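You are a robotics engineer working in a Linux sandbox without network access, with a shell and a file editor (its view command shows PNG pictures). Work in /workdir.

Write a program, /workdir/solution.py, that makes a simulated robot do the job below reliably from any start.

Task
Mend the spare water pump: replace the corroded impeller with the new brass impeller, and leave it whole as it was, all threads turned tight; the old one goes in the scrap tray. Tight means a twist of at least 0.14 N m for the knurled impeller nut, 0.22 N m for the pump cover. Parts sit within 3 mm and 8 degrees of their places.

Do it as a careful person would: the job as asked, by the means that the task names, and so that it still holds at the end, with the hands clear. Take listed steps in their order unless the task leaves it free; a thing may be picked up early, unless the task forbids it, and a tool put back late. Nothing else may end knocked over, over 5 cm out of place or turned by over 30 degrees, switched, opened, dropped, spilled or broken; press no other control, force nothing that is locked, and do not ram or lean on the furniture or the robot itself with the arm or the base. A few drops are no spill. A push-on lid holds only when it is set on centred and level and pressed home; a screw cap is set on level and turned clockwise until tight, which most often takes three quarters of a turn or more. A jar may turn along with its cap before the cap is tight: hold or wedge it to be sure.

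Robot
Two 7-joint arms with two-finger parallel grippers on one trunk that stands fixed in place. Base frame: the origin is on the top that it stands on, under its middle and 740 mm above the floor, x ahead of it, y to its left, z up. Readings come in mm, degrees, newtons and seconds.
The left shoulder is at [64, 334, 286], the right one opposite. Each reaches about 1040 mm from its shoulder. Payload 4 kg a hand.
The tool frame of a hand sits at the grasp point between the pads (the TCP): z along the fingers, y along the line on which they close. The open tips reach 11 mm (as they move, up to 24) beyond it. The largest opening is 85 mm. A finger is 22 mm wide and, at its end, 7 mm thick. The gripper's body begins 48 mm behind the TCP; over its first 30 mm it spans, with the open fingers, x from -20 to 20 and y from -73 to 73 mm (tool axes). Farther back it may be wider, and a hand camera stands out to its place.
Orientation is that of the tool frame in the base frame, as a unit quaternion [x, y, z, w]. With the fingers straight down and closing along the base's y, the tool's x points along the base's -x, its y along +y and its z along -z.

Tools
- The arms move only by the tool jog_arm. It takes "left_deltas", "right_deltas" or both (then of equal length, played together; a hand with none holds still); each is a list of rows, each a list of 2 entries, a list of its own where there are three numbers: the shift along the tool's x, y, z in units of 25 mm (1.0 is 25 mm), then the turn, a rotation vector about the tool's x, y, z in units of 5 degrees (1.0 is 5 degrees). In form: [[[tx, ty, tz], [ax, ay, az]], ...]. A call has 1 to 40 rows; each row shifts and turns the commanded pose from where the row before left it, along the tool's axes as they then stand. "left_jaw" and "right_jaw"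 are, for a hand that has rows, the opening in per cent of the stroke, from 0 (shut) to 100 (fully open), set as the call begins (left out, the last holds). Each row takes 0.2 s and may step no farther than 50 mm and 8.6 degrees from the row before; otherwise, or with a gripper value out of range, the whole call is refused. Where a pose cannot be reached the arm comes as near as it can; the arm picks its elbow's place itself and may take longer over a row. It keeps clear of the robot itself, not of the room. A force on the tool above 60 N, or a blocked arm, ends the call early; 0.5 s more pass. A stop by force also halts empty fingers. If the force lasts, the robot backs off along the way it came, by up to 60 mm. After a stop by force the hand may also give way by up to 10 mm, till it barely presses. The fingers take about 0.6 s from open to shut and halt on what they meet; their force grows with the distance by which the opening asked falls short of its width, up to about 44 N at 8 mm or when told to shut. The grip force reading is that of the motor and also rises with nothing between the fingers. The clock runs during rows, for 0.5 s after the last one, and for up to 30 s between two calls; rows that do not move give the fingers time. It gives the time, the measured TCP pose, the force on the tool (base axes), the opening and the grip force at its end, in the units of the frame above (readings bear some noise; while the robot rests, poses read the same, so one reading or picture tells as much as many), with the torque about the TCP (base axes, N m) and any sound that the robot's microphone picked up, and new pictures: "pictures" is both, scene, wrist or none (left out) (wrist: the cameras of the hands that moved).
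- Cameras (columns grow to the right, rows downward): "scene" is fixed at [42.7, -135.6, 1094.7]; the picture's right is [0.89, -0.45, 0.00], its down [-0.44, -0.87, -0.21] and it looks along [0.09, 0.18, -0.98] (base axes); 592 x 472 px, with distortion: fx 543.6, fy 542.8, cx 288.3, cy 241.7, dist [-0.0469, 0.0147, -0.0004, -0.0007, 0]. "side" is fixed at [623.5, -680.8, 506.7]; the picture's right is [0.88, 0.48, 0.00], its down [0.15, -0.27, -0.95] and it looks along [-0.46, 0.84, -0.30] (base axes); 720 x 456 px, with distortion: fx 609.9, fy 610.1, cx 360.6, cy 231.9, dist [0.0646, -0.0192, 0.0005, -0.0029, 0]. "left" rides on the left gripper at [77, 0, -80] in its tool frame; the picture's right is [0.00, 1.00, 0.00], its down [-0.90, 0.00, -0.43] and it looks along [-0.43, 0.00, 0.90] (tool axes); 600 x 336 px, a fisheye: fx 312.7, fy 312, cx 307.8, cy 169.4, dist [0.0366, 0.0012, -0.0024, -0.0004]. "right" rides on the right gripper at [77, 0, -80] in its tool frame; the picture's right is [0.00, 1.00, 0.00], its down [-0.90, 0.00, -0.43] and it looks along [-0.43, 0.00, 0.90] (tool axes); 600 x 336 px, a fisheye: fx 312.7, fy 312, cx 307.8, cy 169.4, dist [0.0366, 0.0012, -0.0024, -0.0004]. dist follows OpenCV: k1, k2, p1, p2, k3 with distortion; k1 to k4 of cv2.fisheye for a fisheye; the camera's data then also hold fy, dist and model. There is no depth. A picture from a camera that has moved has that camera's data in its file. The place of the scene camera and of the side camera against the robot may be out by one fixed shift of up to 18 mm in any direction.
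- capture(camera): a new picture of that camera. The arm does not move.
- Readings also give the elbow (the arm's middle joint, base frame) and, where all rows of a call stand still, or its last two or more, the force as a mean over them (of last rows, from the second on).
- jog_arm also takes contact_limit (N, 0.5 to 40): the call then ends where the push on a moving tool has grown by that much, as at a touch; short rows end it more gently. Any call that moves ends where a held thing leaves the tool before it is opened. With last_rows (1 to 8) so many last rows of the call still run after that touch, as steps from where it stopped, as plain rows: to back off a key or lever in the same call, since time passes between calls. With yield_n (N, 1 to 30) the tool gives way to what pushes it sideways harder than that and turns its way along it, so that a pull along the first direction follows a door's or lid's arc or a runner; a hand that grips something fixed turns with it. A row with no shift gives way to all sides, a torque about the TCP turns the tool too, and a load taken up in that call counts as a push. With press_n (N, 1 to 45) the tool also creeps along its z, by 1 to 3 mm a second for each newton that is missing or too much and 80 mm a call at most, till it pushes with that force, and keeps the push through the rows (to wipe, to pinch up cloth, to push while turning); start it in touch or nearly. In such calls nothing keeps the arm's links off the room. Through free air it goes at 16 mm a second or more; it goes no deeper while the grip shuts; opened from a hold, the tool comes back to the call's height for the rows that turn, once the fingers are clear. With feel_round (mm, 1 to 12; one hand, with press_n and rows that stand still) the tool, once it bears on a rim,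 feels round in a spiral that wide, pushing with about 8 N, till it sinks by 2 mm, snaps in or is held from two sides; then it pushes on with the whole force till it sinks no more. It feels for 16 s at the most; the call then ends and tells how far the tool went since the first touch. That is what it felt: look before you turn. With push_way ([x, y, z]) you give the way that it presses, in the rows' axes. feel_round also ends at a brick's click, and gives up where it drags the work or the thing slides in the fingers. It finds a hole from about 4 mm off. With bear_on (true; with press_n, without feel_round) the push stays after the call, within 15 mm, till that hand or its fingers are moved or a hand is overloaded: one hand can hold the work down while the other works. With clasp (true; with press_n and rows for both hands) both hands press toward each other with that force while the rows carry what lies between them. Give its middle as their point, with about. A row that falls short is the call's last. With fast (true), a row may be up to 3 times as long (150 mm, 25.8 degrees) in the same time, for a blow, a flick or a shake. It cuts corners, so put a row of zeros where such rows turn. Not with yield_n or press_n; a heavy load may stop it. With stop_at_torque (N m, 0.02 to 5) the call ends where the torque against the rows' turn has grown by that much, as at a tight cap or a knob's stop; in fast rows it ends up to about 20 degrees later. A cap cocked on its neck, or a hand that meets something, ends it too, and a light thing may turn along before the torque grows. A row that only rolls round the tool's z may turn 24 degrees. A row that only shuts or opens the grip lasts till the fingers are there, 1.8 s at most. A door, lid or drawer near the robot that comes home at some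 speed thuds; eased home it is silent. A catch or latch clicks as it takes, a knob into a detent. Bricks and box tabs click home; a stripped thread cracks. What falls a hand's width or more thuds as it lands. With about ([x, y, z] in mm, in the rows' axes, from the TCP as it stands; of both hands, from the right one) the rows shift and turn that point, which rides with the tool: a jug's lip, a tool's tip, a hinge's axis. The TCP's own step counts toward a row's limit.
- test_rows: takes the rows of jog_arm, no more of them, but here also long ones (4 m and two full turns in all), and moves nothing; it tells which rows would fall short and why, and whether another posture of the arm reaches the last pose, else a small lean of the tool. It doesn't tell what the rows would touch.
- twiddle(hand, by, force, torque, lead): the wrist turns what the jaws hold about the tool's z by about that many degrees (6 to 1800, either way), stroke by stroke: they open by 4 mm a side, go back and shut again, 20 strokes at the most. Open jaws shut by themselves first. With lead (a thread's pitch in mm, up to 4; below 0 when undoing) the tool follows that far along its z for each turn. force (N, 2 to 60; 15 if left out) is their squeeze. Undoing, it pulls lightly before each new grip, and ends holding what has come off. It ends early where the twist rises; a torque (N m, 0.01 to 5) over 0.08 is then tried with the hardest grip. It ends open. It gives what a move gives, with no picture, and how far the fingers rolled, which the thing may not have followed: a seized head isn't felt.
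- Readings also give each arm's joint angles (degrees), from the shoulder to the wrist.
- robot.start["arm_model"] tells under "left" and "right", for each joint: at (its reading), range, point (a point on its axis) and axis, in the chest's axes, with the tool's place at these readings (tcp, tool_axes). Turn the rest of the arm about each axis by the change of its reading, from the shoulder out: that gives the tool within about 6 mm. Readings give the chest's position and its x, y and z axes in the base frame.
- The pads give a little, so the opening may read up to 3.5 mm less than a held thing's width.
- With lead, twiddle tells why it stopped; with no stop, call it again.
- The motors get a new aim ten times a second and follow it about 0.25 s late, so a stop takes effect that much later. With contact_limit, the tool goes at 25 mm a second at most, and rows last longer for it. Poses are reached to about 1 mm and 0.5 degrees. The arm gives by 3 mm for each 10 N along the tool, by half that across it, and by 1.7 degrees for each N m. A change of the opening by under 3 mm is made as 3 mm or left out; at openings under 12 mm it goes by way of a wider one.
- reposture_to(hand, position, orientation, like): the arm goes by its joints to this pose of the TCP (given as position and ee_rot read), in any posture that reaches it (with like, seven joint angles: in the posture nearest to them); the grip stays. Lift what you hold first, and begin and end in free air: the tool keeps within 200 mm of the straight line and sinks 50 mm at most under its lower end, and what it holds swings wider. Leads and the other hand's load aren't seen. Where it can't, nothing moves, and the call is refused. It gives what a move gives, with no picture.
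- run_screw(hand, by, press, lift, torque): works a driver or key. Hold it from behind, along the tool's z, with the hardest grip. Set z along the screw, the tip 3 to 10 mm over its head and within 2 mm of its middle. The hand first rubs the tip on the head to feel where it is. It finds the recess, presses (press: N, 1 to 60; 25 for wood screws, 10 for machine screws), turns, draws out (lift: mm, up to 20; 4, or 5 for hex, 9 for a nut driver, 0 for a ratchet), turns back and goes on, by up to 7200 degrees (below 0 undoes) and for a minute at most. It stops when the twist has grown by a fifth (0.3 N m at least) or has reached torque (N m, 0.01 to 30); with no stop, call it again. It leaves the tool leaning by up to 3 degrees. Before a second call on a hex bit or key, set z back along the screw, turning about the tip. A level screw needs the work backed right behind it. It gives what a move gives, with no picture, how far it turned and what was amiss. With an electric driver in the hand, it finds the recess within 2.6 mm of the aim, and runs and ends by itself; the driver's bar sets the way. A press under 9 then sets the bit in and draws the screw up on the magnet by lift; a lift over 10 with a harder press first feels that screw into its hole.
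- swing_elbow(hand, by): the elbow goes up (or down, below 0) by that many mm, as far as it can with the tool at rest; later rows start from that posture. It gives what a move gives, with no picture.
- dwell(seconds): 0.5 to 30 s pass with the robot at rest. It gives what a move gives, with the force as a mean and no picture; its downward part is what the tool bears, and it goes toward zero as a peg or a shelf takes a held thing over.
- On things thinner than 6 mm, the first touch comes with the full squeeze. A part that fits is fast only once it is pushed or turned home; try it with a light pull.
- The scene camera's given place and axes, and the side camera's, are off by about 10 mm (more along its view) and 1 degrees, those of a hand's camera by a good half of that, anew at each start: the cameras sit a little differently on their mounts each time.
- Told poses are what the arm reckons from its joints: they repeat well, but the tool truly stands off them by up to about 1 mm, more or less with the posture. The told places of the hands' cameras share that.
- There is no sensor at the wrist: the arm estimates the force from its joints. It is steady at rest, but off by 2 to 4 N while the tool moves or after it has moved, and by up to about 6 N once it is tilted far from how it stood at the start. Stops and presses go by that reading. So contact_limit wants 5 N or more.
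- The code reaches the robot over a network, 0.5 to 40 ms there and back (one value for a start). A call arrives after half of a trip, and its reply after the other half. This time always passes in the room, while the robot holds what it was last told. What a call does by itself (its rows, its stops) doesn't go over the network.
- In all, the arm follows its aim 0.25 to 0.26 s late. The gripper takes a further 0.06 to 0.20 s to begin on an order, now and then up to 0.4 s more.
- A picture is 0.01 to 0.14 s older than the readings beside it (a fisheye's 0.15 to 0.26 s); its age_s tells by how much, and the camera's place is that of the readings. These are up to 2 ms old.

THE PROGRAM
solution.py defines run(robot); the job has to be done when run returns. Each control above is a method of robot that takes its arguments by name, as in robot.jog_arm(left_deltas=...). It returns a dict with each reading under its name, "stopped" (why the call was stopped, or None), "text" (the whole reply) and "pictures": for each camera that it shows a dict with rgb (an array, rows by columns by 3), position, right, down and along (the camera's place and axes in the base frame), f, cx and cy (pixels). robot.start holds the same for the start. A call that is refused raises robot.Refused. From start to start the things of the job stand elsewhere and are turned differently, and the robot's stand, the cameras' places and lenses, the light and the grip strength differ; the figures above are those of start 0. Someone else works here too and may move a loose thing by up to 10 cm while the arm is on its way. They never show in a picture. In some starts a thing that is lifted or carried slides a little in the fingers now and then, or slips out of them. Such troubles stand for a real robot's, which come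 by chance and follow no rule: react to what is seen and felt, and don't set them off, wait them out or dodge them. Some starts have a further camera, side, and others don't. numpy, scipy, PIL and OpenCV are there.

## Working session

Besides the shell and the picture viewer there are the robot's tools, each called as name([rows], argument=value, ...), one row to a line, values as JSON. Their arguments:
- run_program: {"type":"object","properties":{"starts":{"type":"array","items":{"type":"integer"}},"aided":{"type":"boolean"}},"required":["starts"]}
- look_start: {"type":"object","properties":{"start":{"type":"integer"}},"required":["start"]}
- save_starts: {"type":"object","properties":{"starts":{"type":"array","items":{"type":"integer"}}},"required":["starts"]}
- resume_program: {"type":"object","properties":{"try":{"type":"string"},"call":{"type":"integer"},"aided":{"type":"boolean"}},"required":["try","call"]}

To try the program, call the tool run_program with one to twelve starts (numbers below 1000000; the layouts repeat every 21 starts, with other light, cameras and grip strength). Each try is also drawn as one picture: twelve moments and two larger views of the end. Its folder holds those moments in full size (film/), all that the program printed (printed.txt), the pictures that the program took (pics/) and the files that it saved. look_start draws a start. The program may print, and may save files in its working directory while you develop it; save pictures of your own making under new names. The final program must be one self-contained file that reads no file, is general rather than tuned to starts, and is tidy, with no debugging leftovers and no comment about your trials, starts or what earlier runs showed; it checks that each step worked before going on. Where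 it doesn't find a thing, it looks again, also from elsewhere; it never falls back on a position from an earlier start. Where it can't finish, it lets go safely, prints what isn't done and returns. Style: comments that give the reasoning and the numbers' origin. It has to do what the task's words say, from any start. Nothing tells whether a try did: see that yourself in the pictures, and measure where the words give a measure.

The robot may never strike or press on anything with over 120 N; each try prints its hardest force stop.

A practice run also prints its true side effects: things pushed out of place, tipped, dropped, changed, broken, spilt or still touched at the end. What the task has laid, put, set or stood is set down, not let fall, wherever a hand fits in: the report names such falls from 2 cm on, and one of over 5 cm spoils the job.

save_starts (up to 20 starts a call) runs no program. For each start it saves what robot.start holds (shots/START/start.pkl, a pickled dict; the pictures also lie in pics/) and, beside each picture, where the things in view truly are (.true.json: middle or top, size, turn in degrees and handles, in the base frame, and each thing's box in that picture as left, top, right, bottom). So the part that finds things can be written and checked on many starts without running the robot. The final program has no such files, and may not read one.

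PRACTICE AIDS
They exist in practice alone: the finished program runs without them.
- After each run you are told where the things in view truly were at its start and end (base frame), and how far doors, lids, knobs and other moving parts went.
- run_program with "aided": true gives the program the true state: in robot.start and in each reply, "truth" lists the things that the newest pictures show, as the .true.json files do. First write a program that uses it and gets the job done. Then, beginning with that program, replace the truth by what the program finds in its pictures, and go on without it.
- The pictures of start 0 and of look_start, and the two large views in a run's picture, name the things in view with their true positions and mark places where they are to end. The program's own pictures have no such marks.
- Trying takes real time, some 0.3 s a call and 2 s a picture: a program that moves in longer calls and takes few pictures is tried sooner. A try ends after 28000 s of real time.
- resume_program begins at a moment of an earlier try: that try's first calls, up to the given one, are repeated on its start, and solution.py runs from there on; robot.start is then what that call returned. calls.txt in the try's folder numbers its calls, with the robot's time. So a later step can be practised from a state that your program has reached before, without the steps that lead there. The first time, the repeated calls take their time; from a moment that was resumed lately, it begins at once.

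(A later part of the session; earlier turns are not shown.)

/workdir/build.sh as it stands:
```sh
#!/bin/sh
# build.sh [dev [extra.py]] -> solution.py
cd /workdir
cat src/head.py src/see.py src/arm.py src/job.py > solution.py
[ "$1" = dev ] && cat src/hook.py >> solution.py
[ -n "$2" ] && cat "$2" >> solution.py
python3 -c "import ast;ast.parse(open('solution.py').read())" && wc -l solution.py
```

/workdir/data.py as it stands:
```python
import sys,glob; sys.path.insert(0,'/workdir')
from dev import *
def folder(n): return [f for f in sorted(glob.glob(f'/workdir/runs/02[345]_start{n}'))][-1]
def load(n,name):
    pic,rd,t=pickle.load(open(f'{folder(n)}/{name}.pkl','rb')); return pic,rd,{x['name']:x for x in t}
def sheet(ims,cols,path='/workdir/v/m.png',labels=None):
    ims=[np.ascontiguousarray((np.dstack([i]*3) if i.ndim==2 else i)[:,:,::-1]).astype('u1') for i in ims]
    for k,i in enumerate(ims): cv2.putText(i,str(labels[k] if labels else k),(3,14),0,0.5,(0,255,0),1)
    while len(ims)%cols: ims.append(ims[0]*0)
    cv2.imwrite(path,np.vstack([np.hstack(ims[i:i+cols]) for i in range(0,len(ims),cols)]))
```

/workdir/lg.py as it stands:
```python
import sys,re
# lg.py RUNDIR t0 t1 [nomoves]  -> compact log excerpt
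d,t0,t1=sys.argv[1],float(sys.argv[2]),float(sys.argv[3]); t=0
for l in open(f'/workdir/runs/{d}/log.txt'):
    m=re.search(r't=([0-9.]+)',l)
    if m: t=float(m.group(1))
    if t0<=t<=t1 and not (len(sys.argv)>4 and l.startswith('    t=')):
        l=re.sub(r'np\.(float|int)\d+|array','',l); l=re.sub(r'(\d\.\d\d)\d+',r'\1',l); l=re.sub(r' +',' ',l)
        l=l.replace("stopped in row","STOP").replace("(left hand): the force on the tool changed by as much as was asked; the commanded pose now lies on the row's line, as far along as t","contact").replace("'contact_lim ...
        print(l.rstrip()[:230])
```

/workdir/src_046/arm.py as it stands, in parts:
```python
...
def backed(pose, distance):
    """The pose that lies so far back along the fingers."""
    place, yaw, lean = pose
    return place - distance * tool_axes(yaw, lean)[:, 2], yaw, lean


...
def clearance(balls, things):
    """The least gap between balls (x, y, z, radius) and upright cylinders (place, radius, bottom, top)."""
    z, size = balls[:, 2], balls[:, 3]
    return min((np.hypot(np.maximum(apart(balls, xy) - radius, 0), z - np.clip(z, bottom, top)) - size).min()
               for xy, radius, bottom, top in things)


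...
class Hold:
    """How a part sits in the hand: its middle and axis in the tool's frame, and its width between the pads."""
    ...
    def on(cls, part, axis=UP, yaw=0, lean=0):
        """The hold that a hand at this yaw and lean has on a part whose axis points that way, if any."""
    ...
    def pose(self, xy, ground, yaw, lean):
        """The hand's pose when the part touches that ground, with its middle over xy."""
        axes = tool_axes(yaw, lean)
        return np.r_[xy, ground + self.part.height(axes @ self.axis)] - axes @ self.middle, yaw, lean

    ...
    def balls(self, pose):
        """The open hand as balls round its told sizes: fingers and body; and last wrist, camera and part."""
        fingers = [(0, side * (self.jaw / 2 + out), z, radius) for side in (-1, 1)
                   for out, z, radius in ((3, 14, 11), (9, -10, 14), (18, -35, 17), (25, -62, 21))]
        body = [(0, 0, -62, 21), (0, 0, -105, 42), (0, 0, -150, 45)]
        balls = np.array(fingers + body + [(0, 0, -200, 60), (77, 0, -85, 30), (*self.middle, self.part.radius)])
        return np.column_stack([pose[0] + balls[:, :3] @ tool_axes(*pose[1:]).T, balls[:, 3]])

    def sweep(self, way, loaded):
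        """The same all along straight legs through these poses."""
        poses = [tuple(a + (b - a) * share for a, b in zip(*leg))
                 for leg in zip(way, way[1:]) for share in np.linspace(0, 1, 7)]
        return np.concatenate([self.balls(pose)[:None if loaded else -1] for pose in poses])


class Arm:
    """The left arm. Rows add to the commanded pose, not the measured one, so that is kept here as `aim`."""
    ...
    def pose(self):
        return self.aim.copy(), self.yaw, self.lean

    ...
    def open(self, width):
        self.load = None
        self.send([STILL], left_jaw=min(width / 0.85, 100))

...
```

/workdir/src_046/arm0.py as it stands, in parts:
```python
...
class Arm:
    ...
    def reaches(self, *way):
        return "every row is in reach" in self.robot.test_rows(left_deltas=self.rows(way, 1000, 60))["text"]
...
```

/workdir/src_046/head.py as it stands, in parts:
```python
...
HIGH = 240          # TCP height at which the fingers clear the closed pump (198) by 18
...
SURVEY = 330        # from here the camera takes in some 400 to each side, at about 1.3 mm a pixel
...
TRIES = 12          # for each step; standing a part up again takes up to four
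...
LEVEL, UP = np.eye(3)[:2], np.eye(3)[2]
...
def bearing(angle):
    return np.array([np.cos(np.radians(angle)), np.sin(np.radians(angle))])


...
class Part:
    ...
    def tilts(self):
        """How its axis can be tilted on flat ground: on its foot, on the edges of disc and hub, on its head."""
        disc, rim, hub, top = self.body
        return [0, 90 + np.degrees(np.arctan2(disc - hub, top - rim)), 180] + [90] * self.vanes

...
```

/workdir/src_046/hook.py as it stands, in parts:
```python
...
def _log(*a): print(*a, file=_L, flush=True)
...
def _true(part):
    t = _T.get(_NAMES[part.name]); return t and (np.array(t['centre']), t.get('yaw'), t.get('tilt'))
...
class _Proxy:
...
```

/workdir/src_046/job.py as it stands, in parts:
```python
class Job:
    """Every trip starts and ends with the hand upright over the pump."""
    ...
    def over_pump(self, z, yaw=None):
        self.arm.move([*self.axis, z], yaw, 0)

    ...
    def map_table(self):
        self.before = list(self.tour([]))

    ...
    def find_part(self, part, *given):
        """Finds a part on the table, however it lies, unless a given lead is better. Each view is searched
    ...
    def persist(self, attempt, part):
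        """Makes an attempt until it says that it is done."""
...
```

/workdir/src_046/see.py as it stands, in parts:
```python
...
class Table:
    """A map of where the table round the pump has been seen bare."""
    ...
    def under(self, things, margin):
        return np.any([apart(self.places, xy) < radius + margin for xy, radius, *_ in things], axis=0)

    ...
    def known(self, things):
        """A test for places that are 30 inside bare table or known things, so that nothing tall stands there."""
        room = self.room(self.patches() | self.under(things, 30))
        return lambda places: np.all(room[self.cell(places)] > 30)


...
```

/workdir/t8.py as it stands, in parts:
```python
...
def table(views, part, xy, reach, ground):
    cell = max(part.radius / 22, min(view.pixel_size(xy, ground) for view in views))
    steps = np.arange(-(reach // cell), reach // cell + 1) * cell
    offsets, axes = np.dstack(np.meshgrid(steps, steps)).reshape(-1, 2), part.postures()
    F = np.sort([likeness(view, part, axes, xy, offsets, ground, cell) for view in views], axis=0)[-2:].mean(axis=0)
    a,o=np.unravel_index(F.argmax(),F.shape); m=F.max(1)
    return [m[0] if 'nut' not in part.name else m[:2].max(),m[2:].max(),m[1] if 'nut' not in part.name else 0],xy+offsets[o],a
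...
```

resume_program(try="046_start1001", call=207, aided=true)

```text
start 1001: the program ran to its end; ended at 234 s after 10 calls; force stops 0; side effects: wp cover is still touched; picture: runs/048_start1001/film.png
truly, at the start (base frame, mm): new brass impeller middle [255.0, -9.0, 12.0], turned 95.0 degrees; pump cover middle [150.0, -130.0, 169.0], turned 90.0 degrees; scrap tray top [130.0, 60.0, 4.0], turned 0.0 degrees
truly, at the end (base frame, mm): new brass impeller middle [255.0, -9.0, 12.0], turned 95.0 degrees; pump cover middle [150.0, -130.0, 189.0], turned -86.0 degrees; scrap tray top [130.0, 60.0, 4.0], turned 0.0 degrees; scrap tray middle [130.0, 60.0, 11.0], turned 90.0 degrees; leaflet middle [-226.0, 11.0, 133.0], turned 73.0 degrees; yoke middle [145.0, 236.0, 19.0], turned 90.0 degrees
time_s: 228.2
left_position: [149.6, -130.2, 193.2]
left_ee_rot: [0.95, 0.312, 0.001, 0.001]
left_ft_force: [0.0, -0.1, 0.5]
left_ft_torque: [-0.14, -0.13, -0.46]
left_width: 56.1
left_finger_force: 41.9
left_joint angles: [119.1, 41.8, 69.4, 93.6, -40.5, 73.5, -78.7]
left_elbow: [-69.9, 76.0, 595.0]
right_position: [535.7, -107.7, 629.5]
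right_ee_rot: [0.092, 0.848, 0.413, 0.321]
right_ft_force: [-0.4, 4.1, 1.2]
right_ft_torque: [-0.72, 0.0, -0.37]
right_width: 85.2
right_finger_force: 0.1
right_joint angles: [-71.8, 21.0, -108.7, 79.9, 3.3, 45.1, 140.4]
right_elbow: [91.9, -472.4, 680.9]
left joints allow a turn about the tool's z of: [350.0, 0.0]
chest position: [-0.0, 0.0, 285.8]
chest axes: [[1.0, 0.0, 0.0], [0.0, 1.0, 0.0], [0.0, 0.0, 1.0]]
['stopped', 'text', 'time_s', 'left_position', 'left_ee_rot', 'left_ft_force', 'left_ft_torque', 'left_width', 'left_finger_force', 'left_joint angles', 'left_elbow', 'right_position', 'right_ee_rot', 'right_ft_force', 'right_ft_torque', 'right_width', 'right_finger_force', 'right_joint angles', 'right_elbow', "left joints allow a turn about the tool's z of", 'chest position', 'chest axes', 'truth', 'pictures', 'arm_model']
[ 149.6 -130.2  193.2] [0.0, -0.1, 0.5] 56.1 (array([ 150., -130.,  173.]), -87.0, 0)
True
[ 149.6 -130.2  193.3] [-0.7, 1.0, 0.4] 56.1 (array([ 150., -130.,  173.]), -87.0, 0)
True
[ 149.6 -130.2  193.3] [-0.5, 1.2, 0.6] 56.1 (array([ 150., -130.,  173.]), -87.0, 0)
False
[ 149.3 -130.2  201.4] [-0.7, 1.3, -3.2] 56.1 (array([ 150., -130.,  181.]), -86.0, 0)
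False
[ 149.1 -130.   209.4] [0.3, 1.3, -3.4] 56.1 (array([ 150., -130.,  190.]), -86.0, 0)
```

```bash
cd /workdir && export OMP_NUM_THREADS=1 OPENBLAS_NUM_THREADS=1 && grep -v test_rows runs/046_start1003/calls.txt | awk '$2>830' | awk '{printf "%s:%s%s ", $1, $2, ($4=="capture"?"C":"")}' | cut -c1-3800; echo; ls runs/046_start1003/pics | grep png | tail -32 | tr '\n' ' '; python3 - <<'E'
import sys; sys.path.insert(0,'/workdir')
import glob,cv2
from data import sheet
fs=sorted(glob.glob('runs/046_start1003/pics/*left.png'),key=lambda f:int(f.split('/')[-1].split('_')[0]))[-28:]
sheet([cv2.resize(cv2.imread(f)[...,::-1].copy(),None,fx=.62,fy=.62,interpolation=cv2.INTER_AREA) for f in fs],5,labels=[f.split('/')[-1][:-9] for f in fs])
E
```

```text
813:830.7 814:832.4 815:834.1 816:835.9 817:836.6 818:837.8 819:838.5 820:840.2 821:841.2 822:842.8 823:843.5 824:844.7 825:845.4 826:847.1 827:848.6 828:850.2 829:851.0 830:852.1 831:852.8 832:854.5 833:855.6 834:857.2 835:858.0 836:858.9 837:859.8 838:861.4 839:862.4 840:864.2 841:864.9 842:866.0 843:866.8 844:867.6 845:868.3 846:869.0 847:869.8 848:870.5 849:871.2 850:872.0 851:872.9 852:873.6 853:874.7 854:876.7 855:878.1 856:878.8 857:880.0 858:880.7 861:881.7 862:885.6 863:886.4 864:886.4C 865:887.3 866:890.8 867:892.5 868:896.4 869:897.1 870:897.9 871:900.8 872:902.1 873:903.0 874:903.7 875:904.7 959:908.8 960:914.9 961:915.6 962:915.7C 963:916.5 964:920.8 965:921.9 994:925.4 995:931.3 996:934.7 997:936.8 998:937.9 999:939.0 1000:940.0 1001:940.7 1002:940.7C 1003:949.3 1004:950.8 1119:955.8 1120:958.5 1121:959.2 1122:959.2C 1123:960.0 1124:964.4 1125:965.5 1157:971.7 1158:976.6 1159:979.9 1160:981.7 1161:982.8 1162:983.8 1163:984.9 1164:985.6 1165:985.6C 1166:989.4 1252:993.3 1253:996.0 1254:996.7 1255:996.8C 1256:997.6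 1257:1002.5 1258:1003.5 1293:1007.1 1294:1011.5 1295:1014.8 1296:1016.9 1297:1018.0 1298:1019.0 1299:1020.0 1300:1020.8 1301:1020.8C 1302:1026.8 1397:1030.9 1398:1037.5 1399:1038.2 1400:1038.3C 1401:1039.1 1402:1043.4 1403:1044.3 1458:1048.9 1459:1053.2 1460:1056.5 1461:1058.5 1462:1059.6 1463:1060.5 1464:1061.5 1465:1062.2 1466:1062.2C 1467:1070.8 1468:1072.4 1572:1076.8 1573:1081.0 1574:1081.7 1575:1081.8C 1576:1082.5 1577:1086.9 1578:1087.8 1636:1092.3 1637:1094.5 1638:1097.8 1639:1099.9 1640:1101.0 1641:1101.9 1642:1103.0 1643:1103.7 1644:1103.7C 1645:1107.6 1646:1110.5 1718:1113.8 1719:1117.6 1720:1118.4 1721:1118.4C 1722:1119.2 1723:1123.5 1724:1124.5 1757:1127.8 1758:1129.2 1759:1132.6 1760:1134.7 1761:1135.8 1762:1136.7 1763:1137.8 1764:1138.5 1765:1138.5C 1766:1142.0 1767:1144.1 1849:1147.7 1850:1153.5 1851:1154.3 1852:1154.3C 1853:1155.1 1854:1159.4 1855:1160.6 1897:1164.3 1898:1165.2 1899:1167.4 1900:1170.1 1901:1170.8 1902:1172.2 1903:1172.9 1904:1173.6 1905:1173.7C 1906:1174.9 1907:1175.6 1908:1175.6C 1909:1177.4 1910:1178.1 1911:1178.1C 1915:1187.3 1916:1188.0 1917:1188.0C 1918:1191.1 1920:1194.1 1921:1194.8 1922:1194.8C 1923:1199.2 2019:1204.0 2020:1209.3 2021:1210.0 2022:1210.1C 2023:1210.9 2024:1215.2 2025:1216.3 2057:1219.9 2058:1222.0 2059:1225.3 2060:1227.4 2061:1228.5 2062:1229.4 2063:1230.3 2064:1231.1 2065:1231.1C 2066:1236.3 2144:1239.8 2145:1244.5 2146:1245.2 2147:1245.2C 2148:1246.0 2149:1250.4 2150:1251.3 2208:1255.5 2209:1257.6 2210:1261.0 2211:1262.9 2212:1264.0 2213:1265.0 2214:1266.1 2215:1266.8 2216:1266.8C 2217:1271.2 2218:1274.0 2304:1278.5 2305:1282.7 2306:1283.4 2307:1283.4C 2308:1284.2 2309:1288.5 2310:1289.7 2344:1293.2 2345:1294.5 2346:1297.8 2347:1299.8 2348:1301.0 2349:1301.9 2350:1302.9 2351:1303.6 2352:1303.6C 2353:1307.0 2354:1309.0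 2458:1313.4 2459:1318.2 2460:1318.9 2461:1318.9C 2462:1319.7 2463:1324.0 2464:1325.2 2522:1329.8 2523:1331.9 2524:1335.3 2525:1337.4 2526:1338.4 2527:1339.4 2528:1340.3 2529:1341.0 2530:1341.1C 2531:1344.9 2532:1347.9 2618:1351.8 2619:1356.1 2620:1356.8 2621:1356.9C 2622:1357.7 2623:1362.0 2624:1362.9 2658:1366.6 2659:1368.0 2660:1371.3 2661:1373.4 2662:1374.5 2663:1375.5 2664:1376.5 2665:1377.3 2666:1377.3C 2667:1380.7 2668:1382.7 2669:1386.8 

2369_left.png 238_left.png 2414_left.png 245_left.png 251_left.png 2524_left.png 258_left.png 2593_left.png 266_left.png 2684_left.png 2729_left.png 341_left.png 385_left.png 405_left.png 554_left.png 559_left.png 565_left.png 572_left.png 577_left.png 595_left.png 600_left.png 645_left.png 659_left.png 674_left.png 685_left.png 688_left.png 691_left.png 696_left.png 701_left.png 708_left.png 727_left.png 919_left.png 
```

View /workdir/v/m.png

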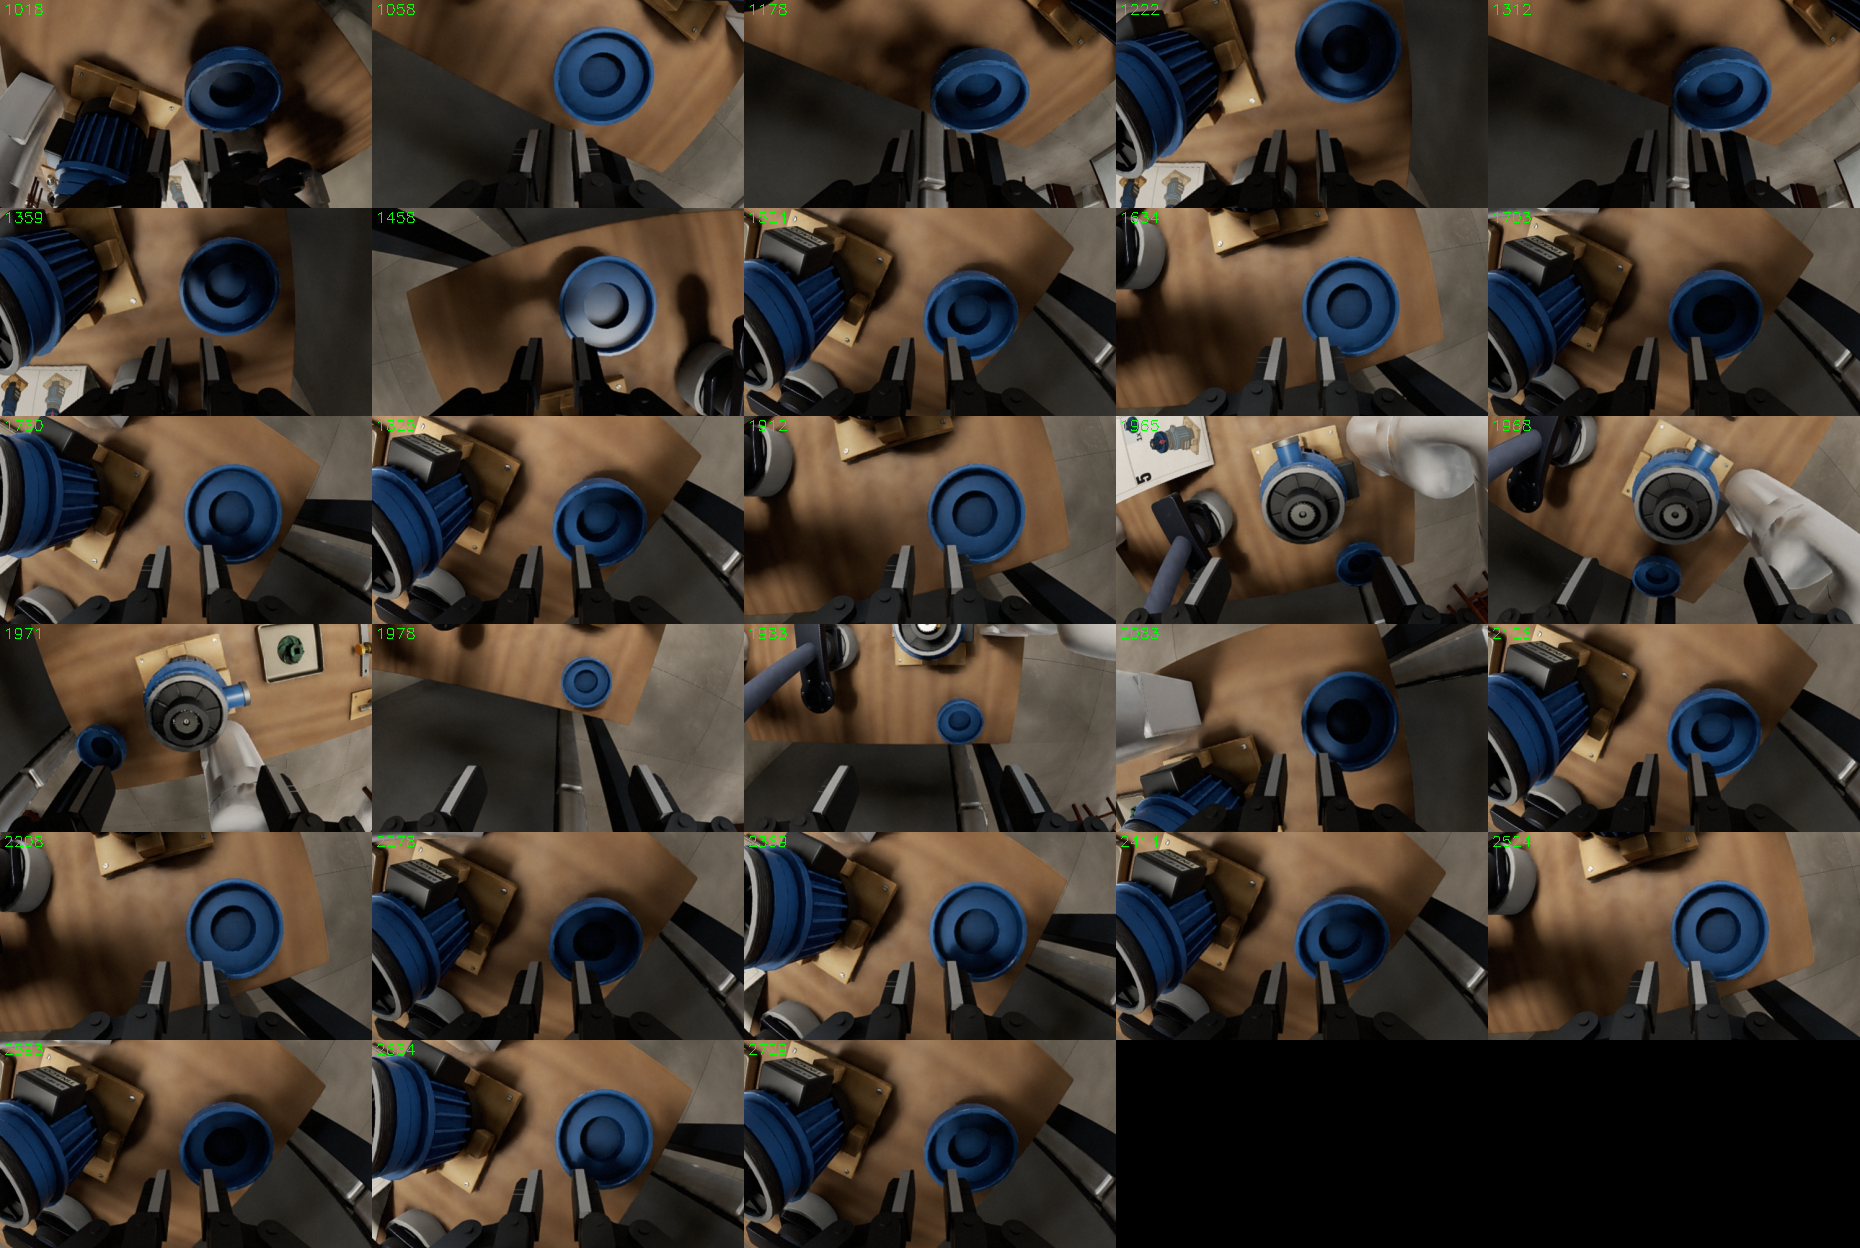

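```bash
cd /workdir && grep AXIS runs/047_start1003/log.txt | head -2 | cut -c1-150; cat > x_resume.py <<'E'

# ---- resume helper (dev only)
class _Start:
    def __init__(s, r):
        s._r = r; s.start = dict(r.start); s.start['pictures'] = dict(r.capture(camera='scene')['pictures'])
    def __getattr__(s, n): return getattr(s._r, n)
def _resumed(robot, axis, yaws, tray, mount):
    J = Job(_Proxy(_Start(robot))); J.axis, J.yaws, J.tray, J.mount = np.array(axis, float), yaws, np.array(tray, float), np.array(mount); return J
_WATCH = []
_send3 = Arm.send
def _send4(self, rows, **o):
    try: return _send3(self, rows, **o)
    finally:
        if _WATCH: _log('      TRUE', _true(_WATCH[0]))
Arm.send = _send4
E
M=$(grep AXIS runs/047_start1003/log.txt | head -1 | grep -o "\[[-0-9.]*, [-0-9., ]*\]" | head -1); echo $M
cat x_resume.py > x_r2.py; cat >> x_r2.py <<E
def run(robot):
    global TRIES
    J = _resumed(robot, (20, -200), (-15, 75), (210, -180), $M); arm = J.arm
    J.table = Table(J.axis, [(0, 0), J.right_base]); arm.open(85); J.over_pump(SURVEY, 30); J.home = arm.read; J.over_pump(HIGH); J.map_table()
    J.old.in_pump, J.old.place, J.old.ground = False, J.tray, 4; J.new.in_pump = True
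    c = J.cover; c.in_pump, c.loose, c.place = False, True, np.array([-150., -260]); _WATCH.append(c)
    J.table.bare |= J.table.under([(c.place, 48)], 25)
    J.find_part(c); TRIES = 3
    try: J.persist(J.refit, c)
    except Trouble as e: print(e)
    print(_N, *_NOTE, sep=' | ')
E
./build.sh dev x_r2.py
```

```text
    AXIS True [  19.6 -200.7] [2.57, 0.2, 9.3, -0.65, 0.48, 0.17] (np.float64(-15.0), np.float64(75.0)) (array([  20., -200.,  169.]), 0.0, 0)
    AXIS None [  19.  -199.7] [2.57, 0.2, 9.3, -0.65, 0.48, 0.17] (np.float64(-15.0), np.float64(75.0)) (array([  20., -200.,  181.]), 89.0, 0)
[2.57, 0.2, 9.3, -0.65, 0.48, 0.17]
1735 solution.py
```

resume_program(try="046_start1003", call=1923, aided=true)

```text
start 1003: the program ran to its end; ended at 1356 s after 172 calls; force stops 0; side effects: none; picture: runs/049_start1003/film.png
truly, at the start (base frame, mm): new brass impeller middle [174.0, -321.0, 12.0], turned -37.0 degrees; pump cover middle [20.0, -200.0, 169.0], turned 0.0 degrees; scrap tray top [210.0, -180.0, 4.0], turned -90.0 degrees; leaflet middle [309.0, 13.0, 133.0], turned -7.0 degrees; yoke middle [386.0, -195.0, 19.0], turned 0.0 degrees; small enamel cup middle [490.0, -230.0, 17.0], turned 0.0 degrees; feed auger middle [465.0, -324.0, 24.0], turned 0.0 degrees; grinding ring middle [608.0, -327.0, 37.0], turned 0.0 degrees; scrap tray middle [210.0, -180.0, 11.0], turned 0.0 degrees
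truly, at the end (base frame, mm): new brass impeller middle [20.0, -200.0, 140.0], turned 1.0 degrees; diffuser ring middle [18.0, -201.0, 155.0], turned 0.0 degrees; pump cover middle [259.0, -323.0, 29.0], turned 173.0 degrees; corroded impeller middle [213.0, -181.0, 16.0], turned 1.0 degrees; scrap tray top [214.0, -179.0, 4.0], turned -89.0 degrees; scrap tray middle [214.0, -179.0, 11.0], turned 1.0 degrees; leaflet middle [309.0, 13.0, 133.0], turned -7.0 degrees; yoke middle [386.0, -195.0, 19.0], turned 0.0 degrees
Trying another way: the arm did not get where it was sent (out of reach).
Looking again: the pump cover slipped from the fingers.
3 tries with the pump cover have failed
{'reach': 82, 'look': 17} | t=1266 thud
```

```bash
cd /workdir; python3 lg.py 049_start1003 1235 1360 | grep -v LOOK | sed -E 's/Tz=[-0-9.]+ //; s/J=\[.*\] E=[0-9.]+//' | awk '/TRUE/{sub(/.*TRUE/,""); printf " T%s", $0; next} {printf "\n%s", $0}' | cut -c1-230 | head -80
```

```text
 t=1236.4 n=6 p=[ 20.8 -200. 239.7] d=[ 0.8 0. -0.3] yaw=30 F=[-0.6, 1.5, -0.2] w=85.1 g=0.1 T (([-159., -260., 29.]), 7.0, 180)
 PART None [-159.4 -260.6] g0 tilt 180 yaw 0 False true (([-159., -260., 29.]), 7.0, 180) cpu 1.9
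> refit:pump cover t=1236
>> pick:pump cover t=1236
 ROUTE [-159.4 -260.6] slant 142 (142, 4, 4, (([-152.6, -189.4, 124.5]), (45.0), 38)) tests {'ok': 1}
 t=1237.8 n=1 {jaw: 21.17} p=[ 20.3 -200. 239.7] d=[ 0.3 0. -0.3] yaw=30 F=[-0.4, 1.6, -0.9] w=17.6 g=0.1 T (([-159., -260., 29.]), 7.0, 180)
 t=1240.6 n=11 p=[-152.3 -189.5 123. ] d=[ 0.3 -0.1 -1.5] yaw=45 lean=38 F=[-0.9, -1.1, -0.9] w=17.6 g=0.1  T (([-159., -260., 29.]), 7.0, 180)
>>> spot:pump cover t=1241
 t=1241.3 n=1 p=[-152.3 -189.6 123.6] d=[ 0.3 -0.2 -0.9] yaw=45 lean=38 F=[-0.9, -1.2, -0.9] w=17.6 g=0.1 T (([-159., -260., 29.]), 7.0, 180)
 FIT 0.89 (([-159.4, -260.6]), ([ 0., 0., -1.]), 0)
 PART True [-159.4 -260.6] g0 tilt 180 yaw 0 False true (([-159., -260., 29.]), 7.0, 180) cpu 0.1
 t=1242.2 n=1 p=[-152.3 -189.3 124.5] d=[ 0.3 0.1 -0. ] yaw=45 lean=38 F=[-0.5, -0.7, -1.6] w=17.6 g=0.0 T (([-159., -260., 29.]), 7.0, 180)
 t=1246.5 n=19 {cl: 7} p=[-183.2 -221. 69.3] d=[ 1. -0. 1.9] yaw=45 lean=38 F=[0.1, 2.6, 2.6] w=17.6 g=0.0  T (([-159., -260., 29.]), 8.0, 180)
 t=1247.6 n=1 {jaw: 0} p=[-184.3 -220.9 68.9] d=[-0.1 0.1 1.5] yaw=45 lean=38 F=[-1.5, 1.3, 2.1] w=5.9 g=28.9 T (([-159., -260., 29.]), 11.0, 179)
>> lay_aside:pump cover t=1248
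 ROUTE [-150. -180.] slant 142 None tests {'joint': 1, 'body': 2}
 ROUTE [-150. -140.] slant 142 (142, 4, 5, (([-194.9, -94.5, 134. ]), (0.0), -16)) tests {'ok': 1}
 t=1249.2 n=4 p=[-147.2 -184.7 131.6] d=[ 1.1 0.4 -0.8] yaw=45 lean=38 F=[-1.1, 0.0, -4.2] w=5.9 g=29.1 T (([-122., -223., 92.]), 11.0, 179)
 t=1255.5 n=10 p=[-188.5 -108.8 141.7] d=[ 6.4 -14.3 7.7] yaw=0 lean=-16 F=[-0.3, 0.9, -2.9] w=5.9 g=29.4 
 REACH left hand out of reach, approached as far as the arm can: row 8 (row 8: the arm would meet the robot's body; short by 5.0 mm and 3.0 degrees) T (([-161., -150., 107.]), -37.0, 135)
 t=1257.0 n=5 p=[-188.9 -108.3 141.7] d=[ 6. -13.8 7.7] yaw=0 lean=-16 F=[-0.2, 0.9, -3.0] w=5.9 g=28.8 T (([-161., -150., 107.]), -37.0, 135)
 !! lay_aside Blocked('the arm did not get where it was sent (out of reach)')
 !! refit Blocked('the arm did not get where it was sent (out of reach)')
 t=1262.3 n=24 p=[ 20.2 -200.4 258.4] d=[ 0.2 -0.4 0.5] yaw=45 F=[-1.4, 0.8, -4.0] w=5.9 g=28.9  T (([ 64., -220., 221.]), 4.0, 142)
> refit:pump cover t=1262
>> lay_aside:pump cover t=1262
 ROUTE [-140. -150.] slant 142 None tests
 ROUTE [-150. -190.] slant 142 None tests {'body': 3}
 ROUTE [-150. -230.] slant 142 None tests {'joint': 1, 'body': 2}
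 ROUTE [-160. -120.] slant 142 None tests {'body': 2}
 ROUTE [-140. -270.] slant 142 None tests {'body': 1}
 ROUTE [-120. -320.] slant 142 None tests
 ROUTE [-120. -120.] slant 142 None tests
 ROUTE [-160. 120.] slant 142 None tests
 ROUTE [ -90. -340.] slant 142 None tests {'joint': 1}
 ROUTE [ 190. -310.] slant 142 None tests {'joint': 1, 'arm': 3}
 ROUTE [-180. 90.] slant 142 None tests
 ROUTE [-140. -150.] slant 142 None tests
 ROUTE [-150. -190.] slant 142 None tests {'body': 3}
 ROUTE [-150. -230.] slant 142 None tests {'body': 4}
 ROUTE [-160. -120.] slant 142 (142, 4, 4, (([-114.5, -104.6, 144.4]), (-90.0), 0)) tests {'ok': 1}
 t=1265.5 n=19 p=[ -7.2 -181.8 258.1] d=[107.3 -77.2 113.7] yaw=-90 F=[-1.5, 0.8, -1.0] w=0.0 g=24.1  STOP 6 (left hand): the held thing left the tool; the commanded pose is now the m T (([ 119., -197., 40.]), 14.0, 167)
 !! lay_aside Slip('the pump cover slipped from the fingers')
 !! refit Slip('the pump cover slipped from the fingers')
 t=1266.4 n=1 {jaw: 16.47} p=[ -7.1 -181.9 257.8] d=[ 0.1 -0.1 -0.3] yaw=-30 F=[-1.4, 1.0, -0.4] w=14.1 g=0.1 T (([ 123., -175., 34.]), 34.0, 136)
 t=1267.6 n=2 p=[ 20. -199.9 257.8] d=[ 0. 0.1 -0.1] yaw=-15 F=[-1.5, 1.0, -1.2] w=14.1 g=0.0 T (([ 123., -175., 34.]), 34.0, 136)
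> recover:pump cover t=1268
 t=1268.3 n=1 p=[ 20.5 -200. 239.6] d=[ 0.5 0. -0.4] yaw=-15 F=[-0.7, 0.9, -1.2] w=14.1 g=0.0 T (([ 123., -175., 34.]), 34.0, 136)
 t=1269.6 n=1 {jaw: 100.0} p=[ 20.2 -200.1 239.8] d=[ 0.2 -0.1 -0.2] yaw=-15 F=[-1.0, 0.7, -1.0] w=85.1 g=0.1 T (([ 123., -175., 34.]), 34.0, 136)
 t=1270.4 n=1 p=[ 20.2 -200. 255.4] d=[0.2 0. 0.4] yaw=-15 F=[-0.5, 0.6, -1.9] w=85.1 g=0.0 T (([ 123., -175., 34.]), 34.0, 136)
 t=1271.1 n=1 p=[ 20.5 -200. 255. ] d=[0.5 0. 0. ] yaw=-15 F=[-0.3, 0.6, -1.8] w=85.1 g=0.1 T (([ 123., -175., 34.]), 34.0, 136)
 t=1272.2 n=2 p=[ 19.5 -200. 255.6] d=[-0.5 0. 0.6] yaw=30 F=[-1.7, 1.1, -1.0] w=85.1 g=0.1 T (([ 123., -175., 34.]), 34.0, 136)
 t=1273.0 n=1 p=[ 19.9 -200.2 255.1] d=[-0.1 -0.2 0.1] yaw=30 F=[-1.6, 1.2, -1.4] w=85.1 g=0.1 T (([ 123., -175., 34.]), 34.0, 136)
 t=1274.1 n=2 p=[ 19.1 -199.7 255. ] d=[-0.9 0.3 0. ] yaw=75 F=[-1.8, -0.3, -2.2] w=85.1 g=0.2 T (([ 123., -175., 34.]), 34.0, 136)
 t=1274.8 n=1 p=[ 19.8 -199.9 255.1] d=[-0.2 0.1 0.1] yaw=75 F=[-2.2, -0.3, -2.2] w=85.1 g=0.0 T (([ 123., -175., 34.]), 34.0, 136)
>> find_part:pump cover t=1275
 t=1281.4 n=4 p=[ -7.2 -182.1 330.1] d=[-0.1 -0.2 0.1] yaw=60 F=[-0.9, 1.0, -0.5] w=85.1 g=0.1 T (([ 123., -175., 34.]), 34.0, 136)
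 t=1282.1 n=1 p=[ -6.9 -182.3 330. ] d=[ 0.2 -0.4 0. ] yaw=60 F=[-0.8, 0.9, -0.7] w=85.1 g=0.1 T (([ 123., -175., 34.]), 34.0, 136)
 t=1284.7 n=4 p=[ 19.8 -199.8 255.2] d=[-0.2 0.2 0.2] yaw=75 F=[-1.1, 0.4, -0.5] w=85.1 g=0.0 T (([ 123., -175., 34.]), 34.0, 136)
 t=1287.6 n=12 p=[ 7.2 -190.7 330.1] d=[0.7 0.2 0.1] yaw=0 F=[-0.4, 1.5, -1.6] w=85.1 g=0.0  T (([ 123., -175., 34.]), 34.0, 136)
 t=1288.4 n=1 p=[ 6.9 -190.8 330. ] d=[0.4 0.1 0. ] yaw=0 F=[-0.3, 1.6, -1.6] w=85.1 g=0.0 T (([ 123., -175., 34.]), 34.0, 136)
 t=1293.3 n=12 p=[ 19.5 -200. 254.9] d=[-0.5 0. -0.1] yaw=75 F=[-2.1, 0.2, -0.9] w=85.1 g=0.2  T (([ 123., -175., 34.]), 34.0, 136)
 t=1297.7 n=19 p=[-54.4 -70. 329.9] d=[ 0.6 0.1 -0.1] yaw=-60 F=[-0.1, 1.3, -2.3] w=85.1 g=0.1  T (([ 123., -175., 34.]), 34.0, 136)
 t=1298.4 n=1 p=[-54.5 -70.3 329.9] d=[ 0.5 -0.2 -0.1] yaw=-60 F=[-0.2, 1.4, -2.3] w=85.1 g=0.0 T (([ 123., -175., 34.]), 34.0, 136)
 t=1305.0 n=19 p=[ 20.1 -200.7 254.7] d=[ 0.1 -0.7 -0.3] yaw=75 F=[-2.2, 1.1, -1.0] w=85.1 g=0.1  T (([ 123., -175., 34.]), 34.0, 136)
 t=1308.1 n=8 p=[-130.1 -200.1 330.3] d=[-0.1 -0.1 0.3] yaw=30 F=[-1.8, 1.1, -1.3] w=85.1 g=0.1  T (([ 123., -175., 34.]), 34.0, 136)
 t=1308.8 n=1 p=[-130.1 -200. 330. ] d=[-0.1 -0. 0. ] yaw=30 F=[-1.7, 1.0, -1.3] w=85.1 g=0.0 T (([ 123., -175., 34.]), 34.0, 136)
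 t=1312.4 n=8 p=[ 20.2 -200.3 254.6] d=[ 0.2 -0.3 -0.4] yaw=75 F=[-1.8, 0.0, -0.8] w=85.1 g=0.0  T (([ 123., -175., 34.]), 34.0, 136)
 t=1314.3 n=6 p=[ 95.1 -69.5 330.7] d=[0.1 0.6 0.7] yaw=75 F=[-1.8, 0.8, -2.1] w=85.1 g=0.0 T (([ 123., -175., 34.]), 34.0, 136)
 t=1315.0 n=1 p=[ 94.9 -70.2 330.3] d=[-0.1 -0.1 0.3] yaw=75 F=[-1.5, 1.0, -2.3] w=85.1 g=0.0 T (([ 123., -175., 34.]), 34.0, 136)
 t=1320.3 n=6 p=[ 20.2 -200.6 255.7] d=[ 0.2 -0.6 0.7] yaw=75 F=[-0.7, 1.0, -0.2] w=85.1 g=0.6 T (([ 123., -175., 34.]), 34.0, 136)
 PART None [ 124.9 -176.2] g0 tilt 126 yaw -72 False true (([ 123., -175., 34.]), 34.0, 136) cpu 10.3
 PART None [ 124.9 -176.2] g0 tilt 126 yaw -72 False true (([ 123., -175., 34.]), 34.0, 136) cpu 15.5
> refit:pump cover t=1320
>> pick:pump cover t=1320
 ROUTE [ 124.9 -176.2] slant -88 None tests
 ROUTE [ 124.9 -176.2] slant -146 (146, 4, 4, (([ 152.4, -113.8, 132. ]), (-72.00), -20)) tests {'ok': 1}
 t=1321.6 n=1 {jaw: 21.17} p=[ 20.3 -200.3 255.3] d=[ 0.3 -0.3 0.3] yaw=75 F=[-0.6, 0.9, -0.7] w=17.6 g=0.0 T (([ 123., -175., 34.]), 34.0, 136)
 t=1326.2 n=17 p=[ 153. -113.5 131.6] d=[ 0.6 0.3 -0.4] yaw=-72 lean=-20 F=[-0.7, 1.4, 0.2] w=17.6 g=0.1  T (([ 123., -175., 34.]), 34.0, 136)
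```

```bash
cd /workdir && export OMP_NUM_THREADS=1 OPENBLAS_NUM_THREADS=1 && python3 - <<'E'
import sys; sys.path.insert(0,'/workdir')
import glob,cv2,json,numpy as np
from data import sheet
ims=[];lab=[]
for run,xy in (('1003',(174,-321)),('1005',(157,-326)),('1007',(209,-305))):
    fs=sorted(glob.glob(f'runs/046_start{run}/pics/*left.png'),key=lambda f:int(f.split('/')[-1].split('_')[0]))
    k=0
    for i,f in enumerate(fs):
        j=json.load(open(f[:-3]+'json')); p=np.array(j['position'])
        if p[2]<230 and p[0]>120 and p[1]<-150 and i>20:
            print(run,f.split('/')[-1],p,j['along'])
            if k<5: ims.append(cv2.resize(cv2.imread(f)[...,::-1].copy(),None,fx=.62,fy=.62,interpolation=cv2.INTER_AREA)); lab.append(run+' '+f.split('/')[-1][:-9]); k+=1
    while k<5: ims.append(ims[-1]*0); lab.append(''); k+=1
sheet(ims,5,labels=lab)
E
for r in 047_start1003 047_start1007; do python3 lg.py $r 400 560 | awk '/refit:brass/{f=1} f' | head -14 | cut -c1-200; done
```

```text
1003 554_left.png [ 280.3 -207.1  143.5] [-0.1098, -0.4165, -0.9025]
1003 595_left.png [ 280.2 -150.7  170.9] [-0.3933, -0.175, -0.9026]
1003 645_left.png [ 280.8 -261.8  135.4] [-0.6198, -0.3507, -0.7021]
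1003 659_left.png [ 322.  -222.9  135.2] [-0.1804, -0.6897, -0.7013]
1003 674_left.png [ 358.3 -304.9  166.7] [-0.3763, -0.2099, -0.9024]
1003 708_left.png [ 238.7 -265.2  167.4] [-0.1332, -0.4093, -0.9026]
1003 727_left.png [ 281.3 -207.6  141.3] [-0.116, -0.4165, -0.9018]
1005 477_left.png [ 280.7 -150.7  170.9] [-0.3952, -0.1644, -0.9037]
1005 529_left.png [ 278.1 -316.9  135.8] [-0.7091, -0.0542, -0.7031]
1005 582_left.png [ 252.3 -259.7  136. ] [-0.7083, -0.0411, -0.7047]
1005 602_left.png [ 396.2 -245.5  166.5] [-0.4303, -0.0265, -0.9023]
1005 846_left.png [ 335.6 -311.8  177.3] [-0.4246, 0.0025, -0.9054]
1005 885_left.png [ 310.4 -258.3  176.5] [-0.3041, -0.3015, -0.9037]
1007 460_left.png [ 277.5 -151.4  169.9] [-0.3954, -0.1749, -0.9018]
1007 482_left.png [ 276.3 -270.1  165.3] [-0.3975, -0.1771, -0.9003]
1007 517_left.png [ 325.9 -253.2  166.5] [-0.1752, -0.3893, -0.9043]
> refit:brass impeller t=430
>> pick:brass impeller t=430
 ROUTE [ 172.7 -322.2] slant 0 None tests {'joint': 1, 'arm': 28, 'body': 10}
 ROUTE [ 172.7 -322.2] slant -20 (-20, 22.3, 5, (([ 192.3, -309.9, 85.8]), (32.19), 20)) tests {'ok': 1}
 t=432.6 n=1 {jaw: 42.70} p=[ 18.5 -200. 221.9] d=[-0.6 -0.3 0.4] yaw=24 F=[-1.2, 1.0, 0.5] Tz=-0.05 w=36.7 g=0.0
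 t=435.5 n=12 p=[ 193.1 -310.7 85.9] d=[ 0.8 -0.8 0.1] yaw=32 lean=20 F=[-0.1, 1.6, -0.9] Tz=0.1 w=36.3 g=0.0 J=[71, 56, 5, 62, -27, 61, -88] E=523.0
>>> spot:brass impeller t=436
 t=436.2 n=1 p=[ 192.5 -310.6 86.2] d=[ 0.2 -0.7 0.4] yaw=32 lean=20 F=[0.2, 1.6, -1.3] Tz=0.12 w=36.3 g=0.1
 LOOK 27
 FIT 0.67 (([ 170.4, -322.2]), ([0., 0., 1.]), 0)
 PART True [ 172. -321.6] g0 tilt 0 yaw -15 False true (([ 174., -321., 12.]), -37.0, 0) cpu 0.3
 t=437.3 n=1 p=[ 191.8 -309.6 86.5] d=[-0.2 0.2 0.7] yaw=30 lean=20 F=[-0.3, 0.8, -1.6] Tz=0.12 w=36.7 g=0.1
 t=441.2 n=13 {cl: 7} p=[ 178.1 -318.7 38.5] d=[ 1.1 -0.1 0.7] yaw=30 lean=20 F=[-1.4, 1.0, -1.3] Tz=0.15 w=36.3 g=0.0 J=[72, 60, 4, 62, -28, 57, -86] E=495.9
 t=442.3 n=1 {jaw: 0} p=[ 178.1 -318.7 38.4] d=[ 1.1 -0.1 0.6] yaw=30 lean=20 F=[-1.3, 1.0, -1.7] Tz=0.11 w=22.0 g=29.9
> refit:brass impeller t=444
>> pick:brass impeller t=444
 ROUTE [ 207. -300.7] slant 0 (0, 22.3, 5, (([ 207. , -300.7, 86.5]), (20.71), 0)) tests {'ok': 1}
 t=445.0 n=1 {jaw: 42.70} p=[ 19.2 -202.4 222.2] d=[-0.4 -1.8 0.7] yaw=24 F=[1.0, -0.5, 0.7] Tz=-0.08 w=36.3 g=0.1
 t=447.9 n=11 p=[ 208.2 -299.5 86.7] d=[1.2 1.2 0.2] yaw=21 F=[1.1, -0.2, 0.3] Tz=-0.06 w=36.3 g=0.0 J=[71, 58, -14, 54, 13, 69, -105] E=506.9
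>>> spot:brass impeller t=448
 t=448.6 n=1 p=[ 208.3 -299.8 87.3] d=[1.3 0.9 0.8] yaw=21 F=[1.2, -0.3, 0.8] Tz=-0.08 w=36.3 g=0.0
 LOOK 31
 FIT 0.74 (([ 208.2, -306.7]), ([0., 0., 1.]), 0)
 PART True [ 207.6 -306.7] g0 tilt 0 yaw 23 False true (([ 209., -305., 12.]), 0.0, 0) cpu 0.3
 t=449.7 n=1 p=[ 208.4 -306. 85.9] d=[ 0.8 0.7 -0.6] yaw=23 F=[1.2, 0.0, 0.6] Tz=-0.18 w=36.3 g=0.1
 t=452.8 n=13 {cl: 7} p=[ 208.5 -306.3 35.6] d=[0.9 0.4 0.1] yaw=23 F=[-0.1, -0.2, 1.7] Tz=-0.07 w=36.3 g=0.0 J=[72, 63, -13, 54, 13, 64, -107] E=480.0
 t=453.9 n=1 {jaw: 0} p=[ 208.7 -306.2 35.6] d=[1.1 0.5 0.1] yaw=23 F=[0.0, -0.3, 1.7] Tz=-0.11 w=22.5 g=34.6
>> seat:brass impeller t=454
```

View /workdir/v/m.png

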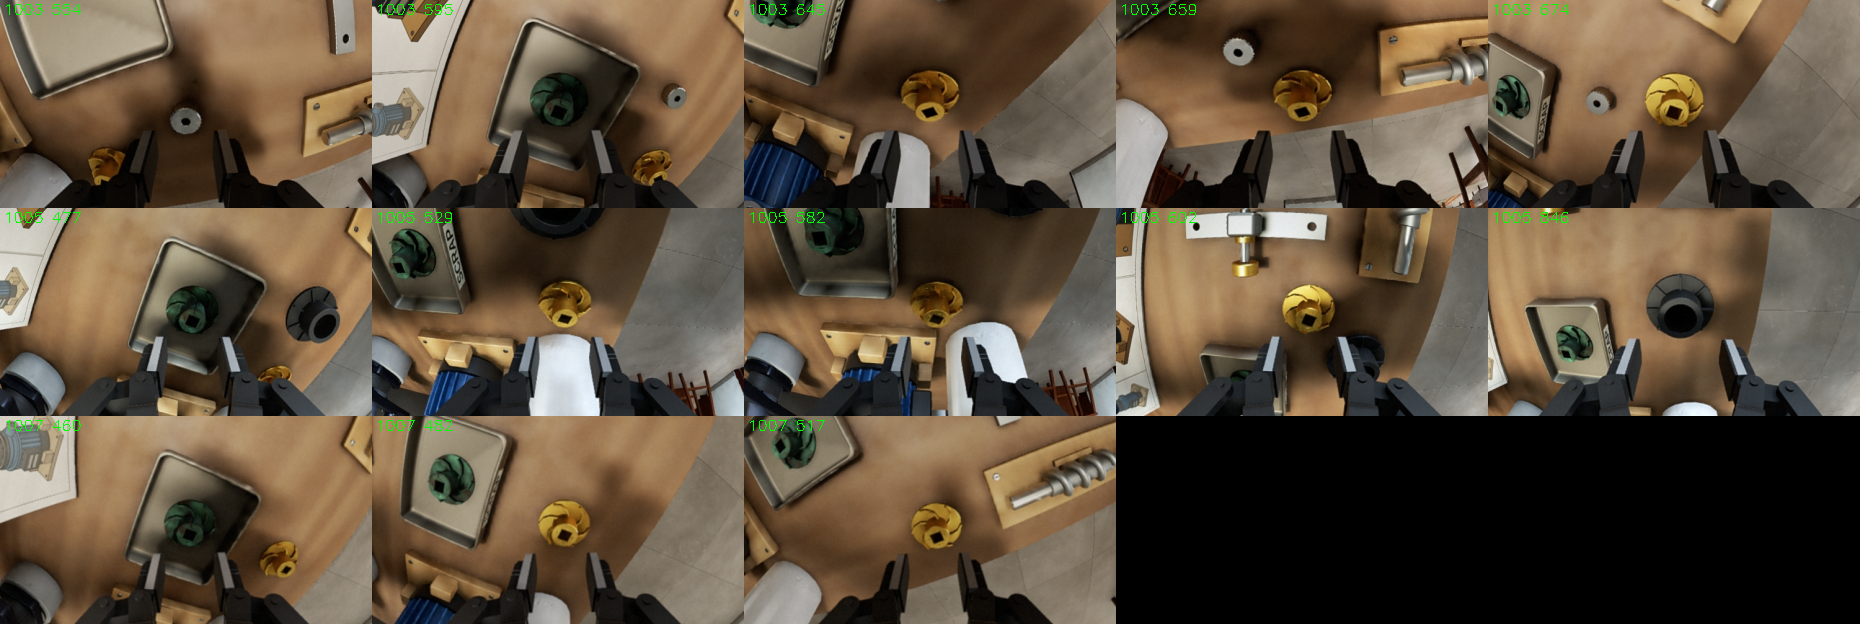

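```bash
cd /workdir && cat x_resume.py > x_r3.py; cat >> x_r3.py <<'E'
def run(robot):
    J = _resumed(robot, (20, -200), (-15, 75), (210, -180), [2.57, 0.2, 9.3, -0.65, 0.48, 0.17]); arm = J.arm
    J.table = Table(J.axis, [(0, 0), J.right_base]); arm.open(85); J.over_pump(SURVEY, 30); J.home = arm.read; J.over_pump(HIGH); J.map_table()
    J.old.in_pump, J.old.place, J.old.ground = False, J.tray, 4; J.new.in_pump = True
    c = J.cover; c.in_pump, c.loose, c.place, c.axis = False, True, np.array([-159., -260]), -UP
    J.table.bare |= J.table.under([(c.place, 48)], 25); J.table.bare |= J.table.under([((174, -321), 26)], 20)
    pickle.dump((J.table.bare, J.things(but=c)), open('table.pkl', 'wb'))
    def test(xy, rest, jaw_hold):
        low = backed(rest, 90); hub = np.r_[J.axis, 258]
        return arm.reaches((hub, np.clip(rest[1], *J.yaws), 0), (np.r_[low[0][:2], 258], *low[1:]), low, backed(rest, -5))
    things = J.things(but=c); known = J.table.known(J.things())
    spots = list(islice(J.table.spots(things, c.radius, c.place), 25)); print(np.round(spots).tolist())
    yaws = np.arange(-285, 91, 15)
    side = np.r_[bearing(c.tilts[1])[1], 0, bearing(c.tilts[1])[0]]
    for xy in spots[:14:2]:
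        print(xy)
        for name, take, lean in (('rim-160 lay34', -20, 34), ('rim-160 lay17', -20, 17), ('rim160 lay-34', 20, -34), ('rim160 lay-17', 20, -17), ('hub take 38', 0, 38), ('hub take-38', 0, -38)):
            hold = Hold.on(c, -UP, 0, take) if take else Hold.on(c, side * [np.sign(lean), 1, 1], 0, lean); row = ''
            for yaw in yaws:
                rest = hold.pose(xy, 0, yaw, lean); gap = clearance(hold.sweep([backed(rest, 90), rest], True), things)
                row += '#' if gap < 2 else ('o' if known(hold.balls(rest)[-2]) else 'u') if test(xy, rest, hold) else '.'
            print(' ', f'{name:14}', row)
E
./build.sh dev x_r3.py
```

```text
1746 solution.py
```

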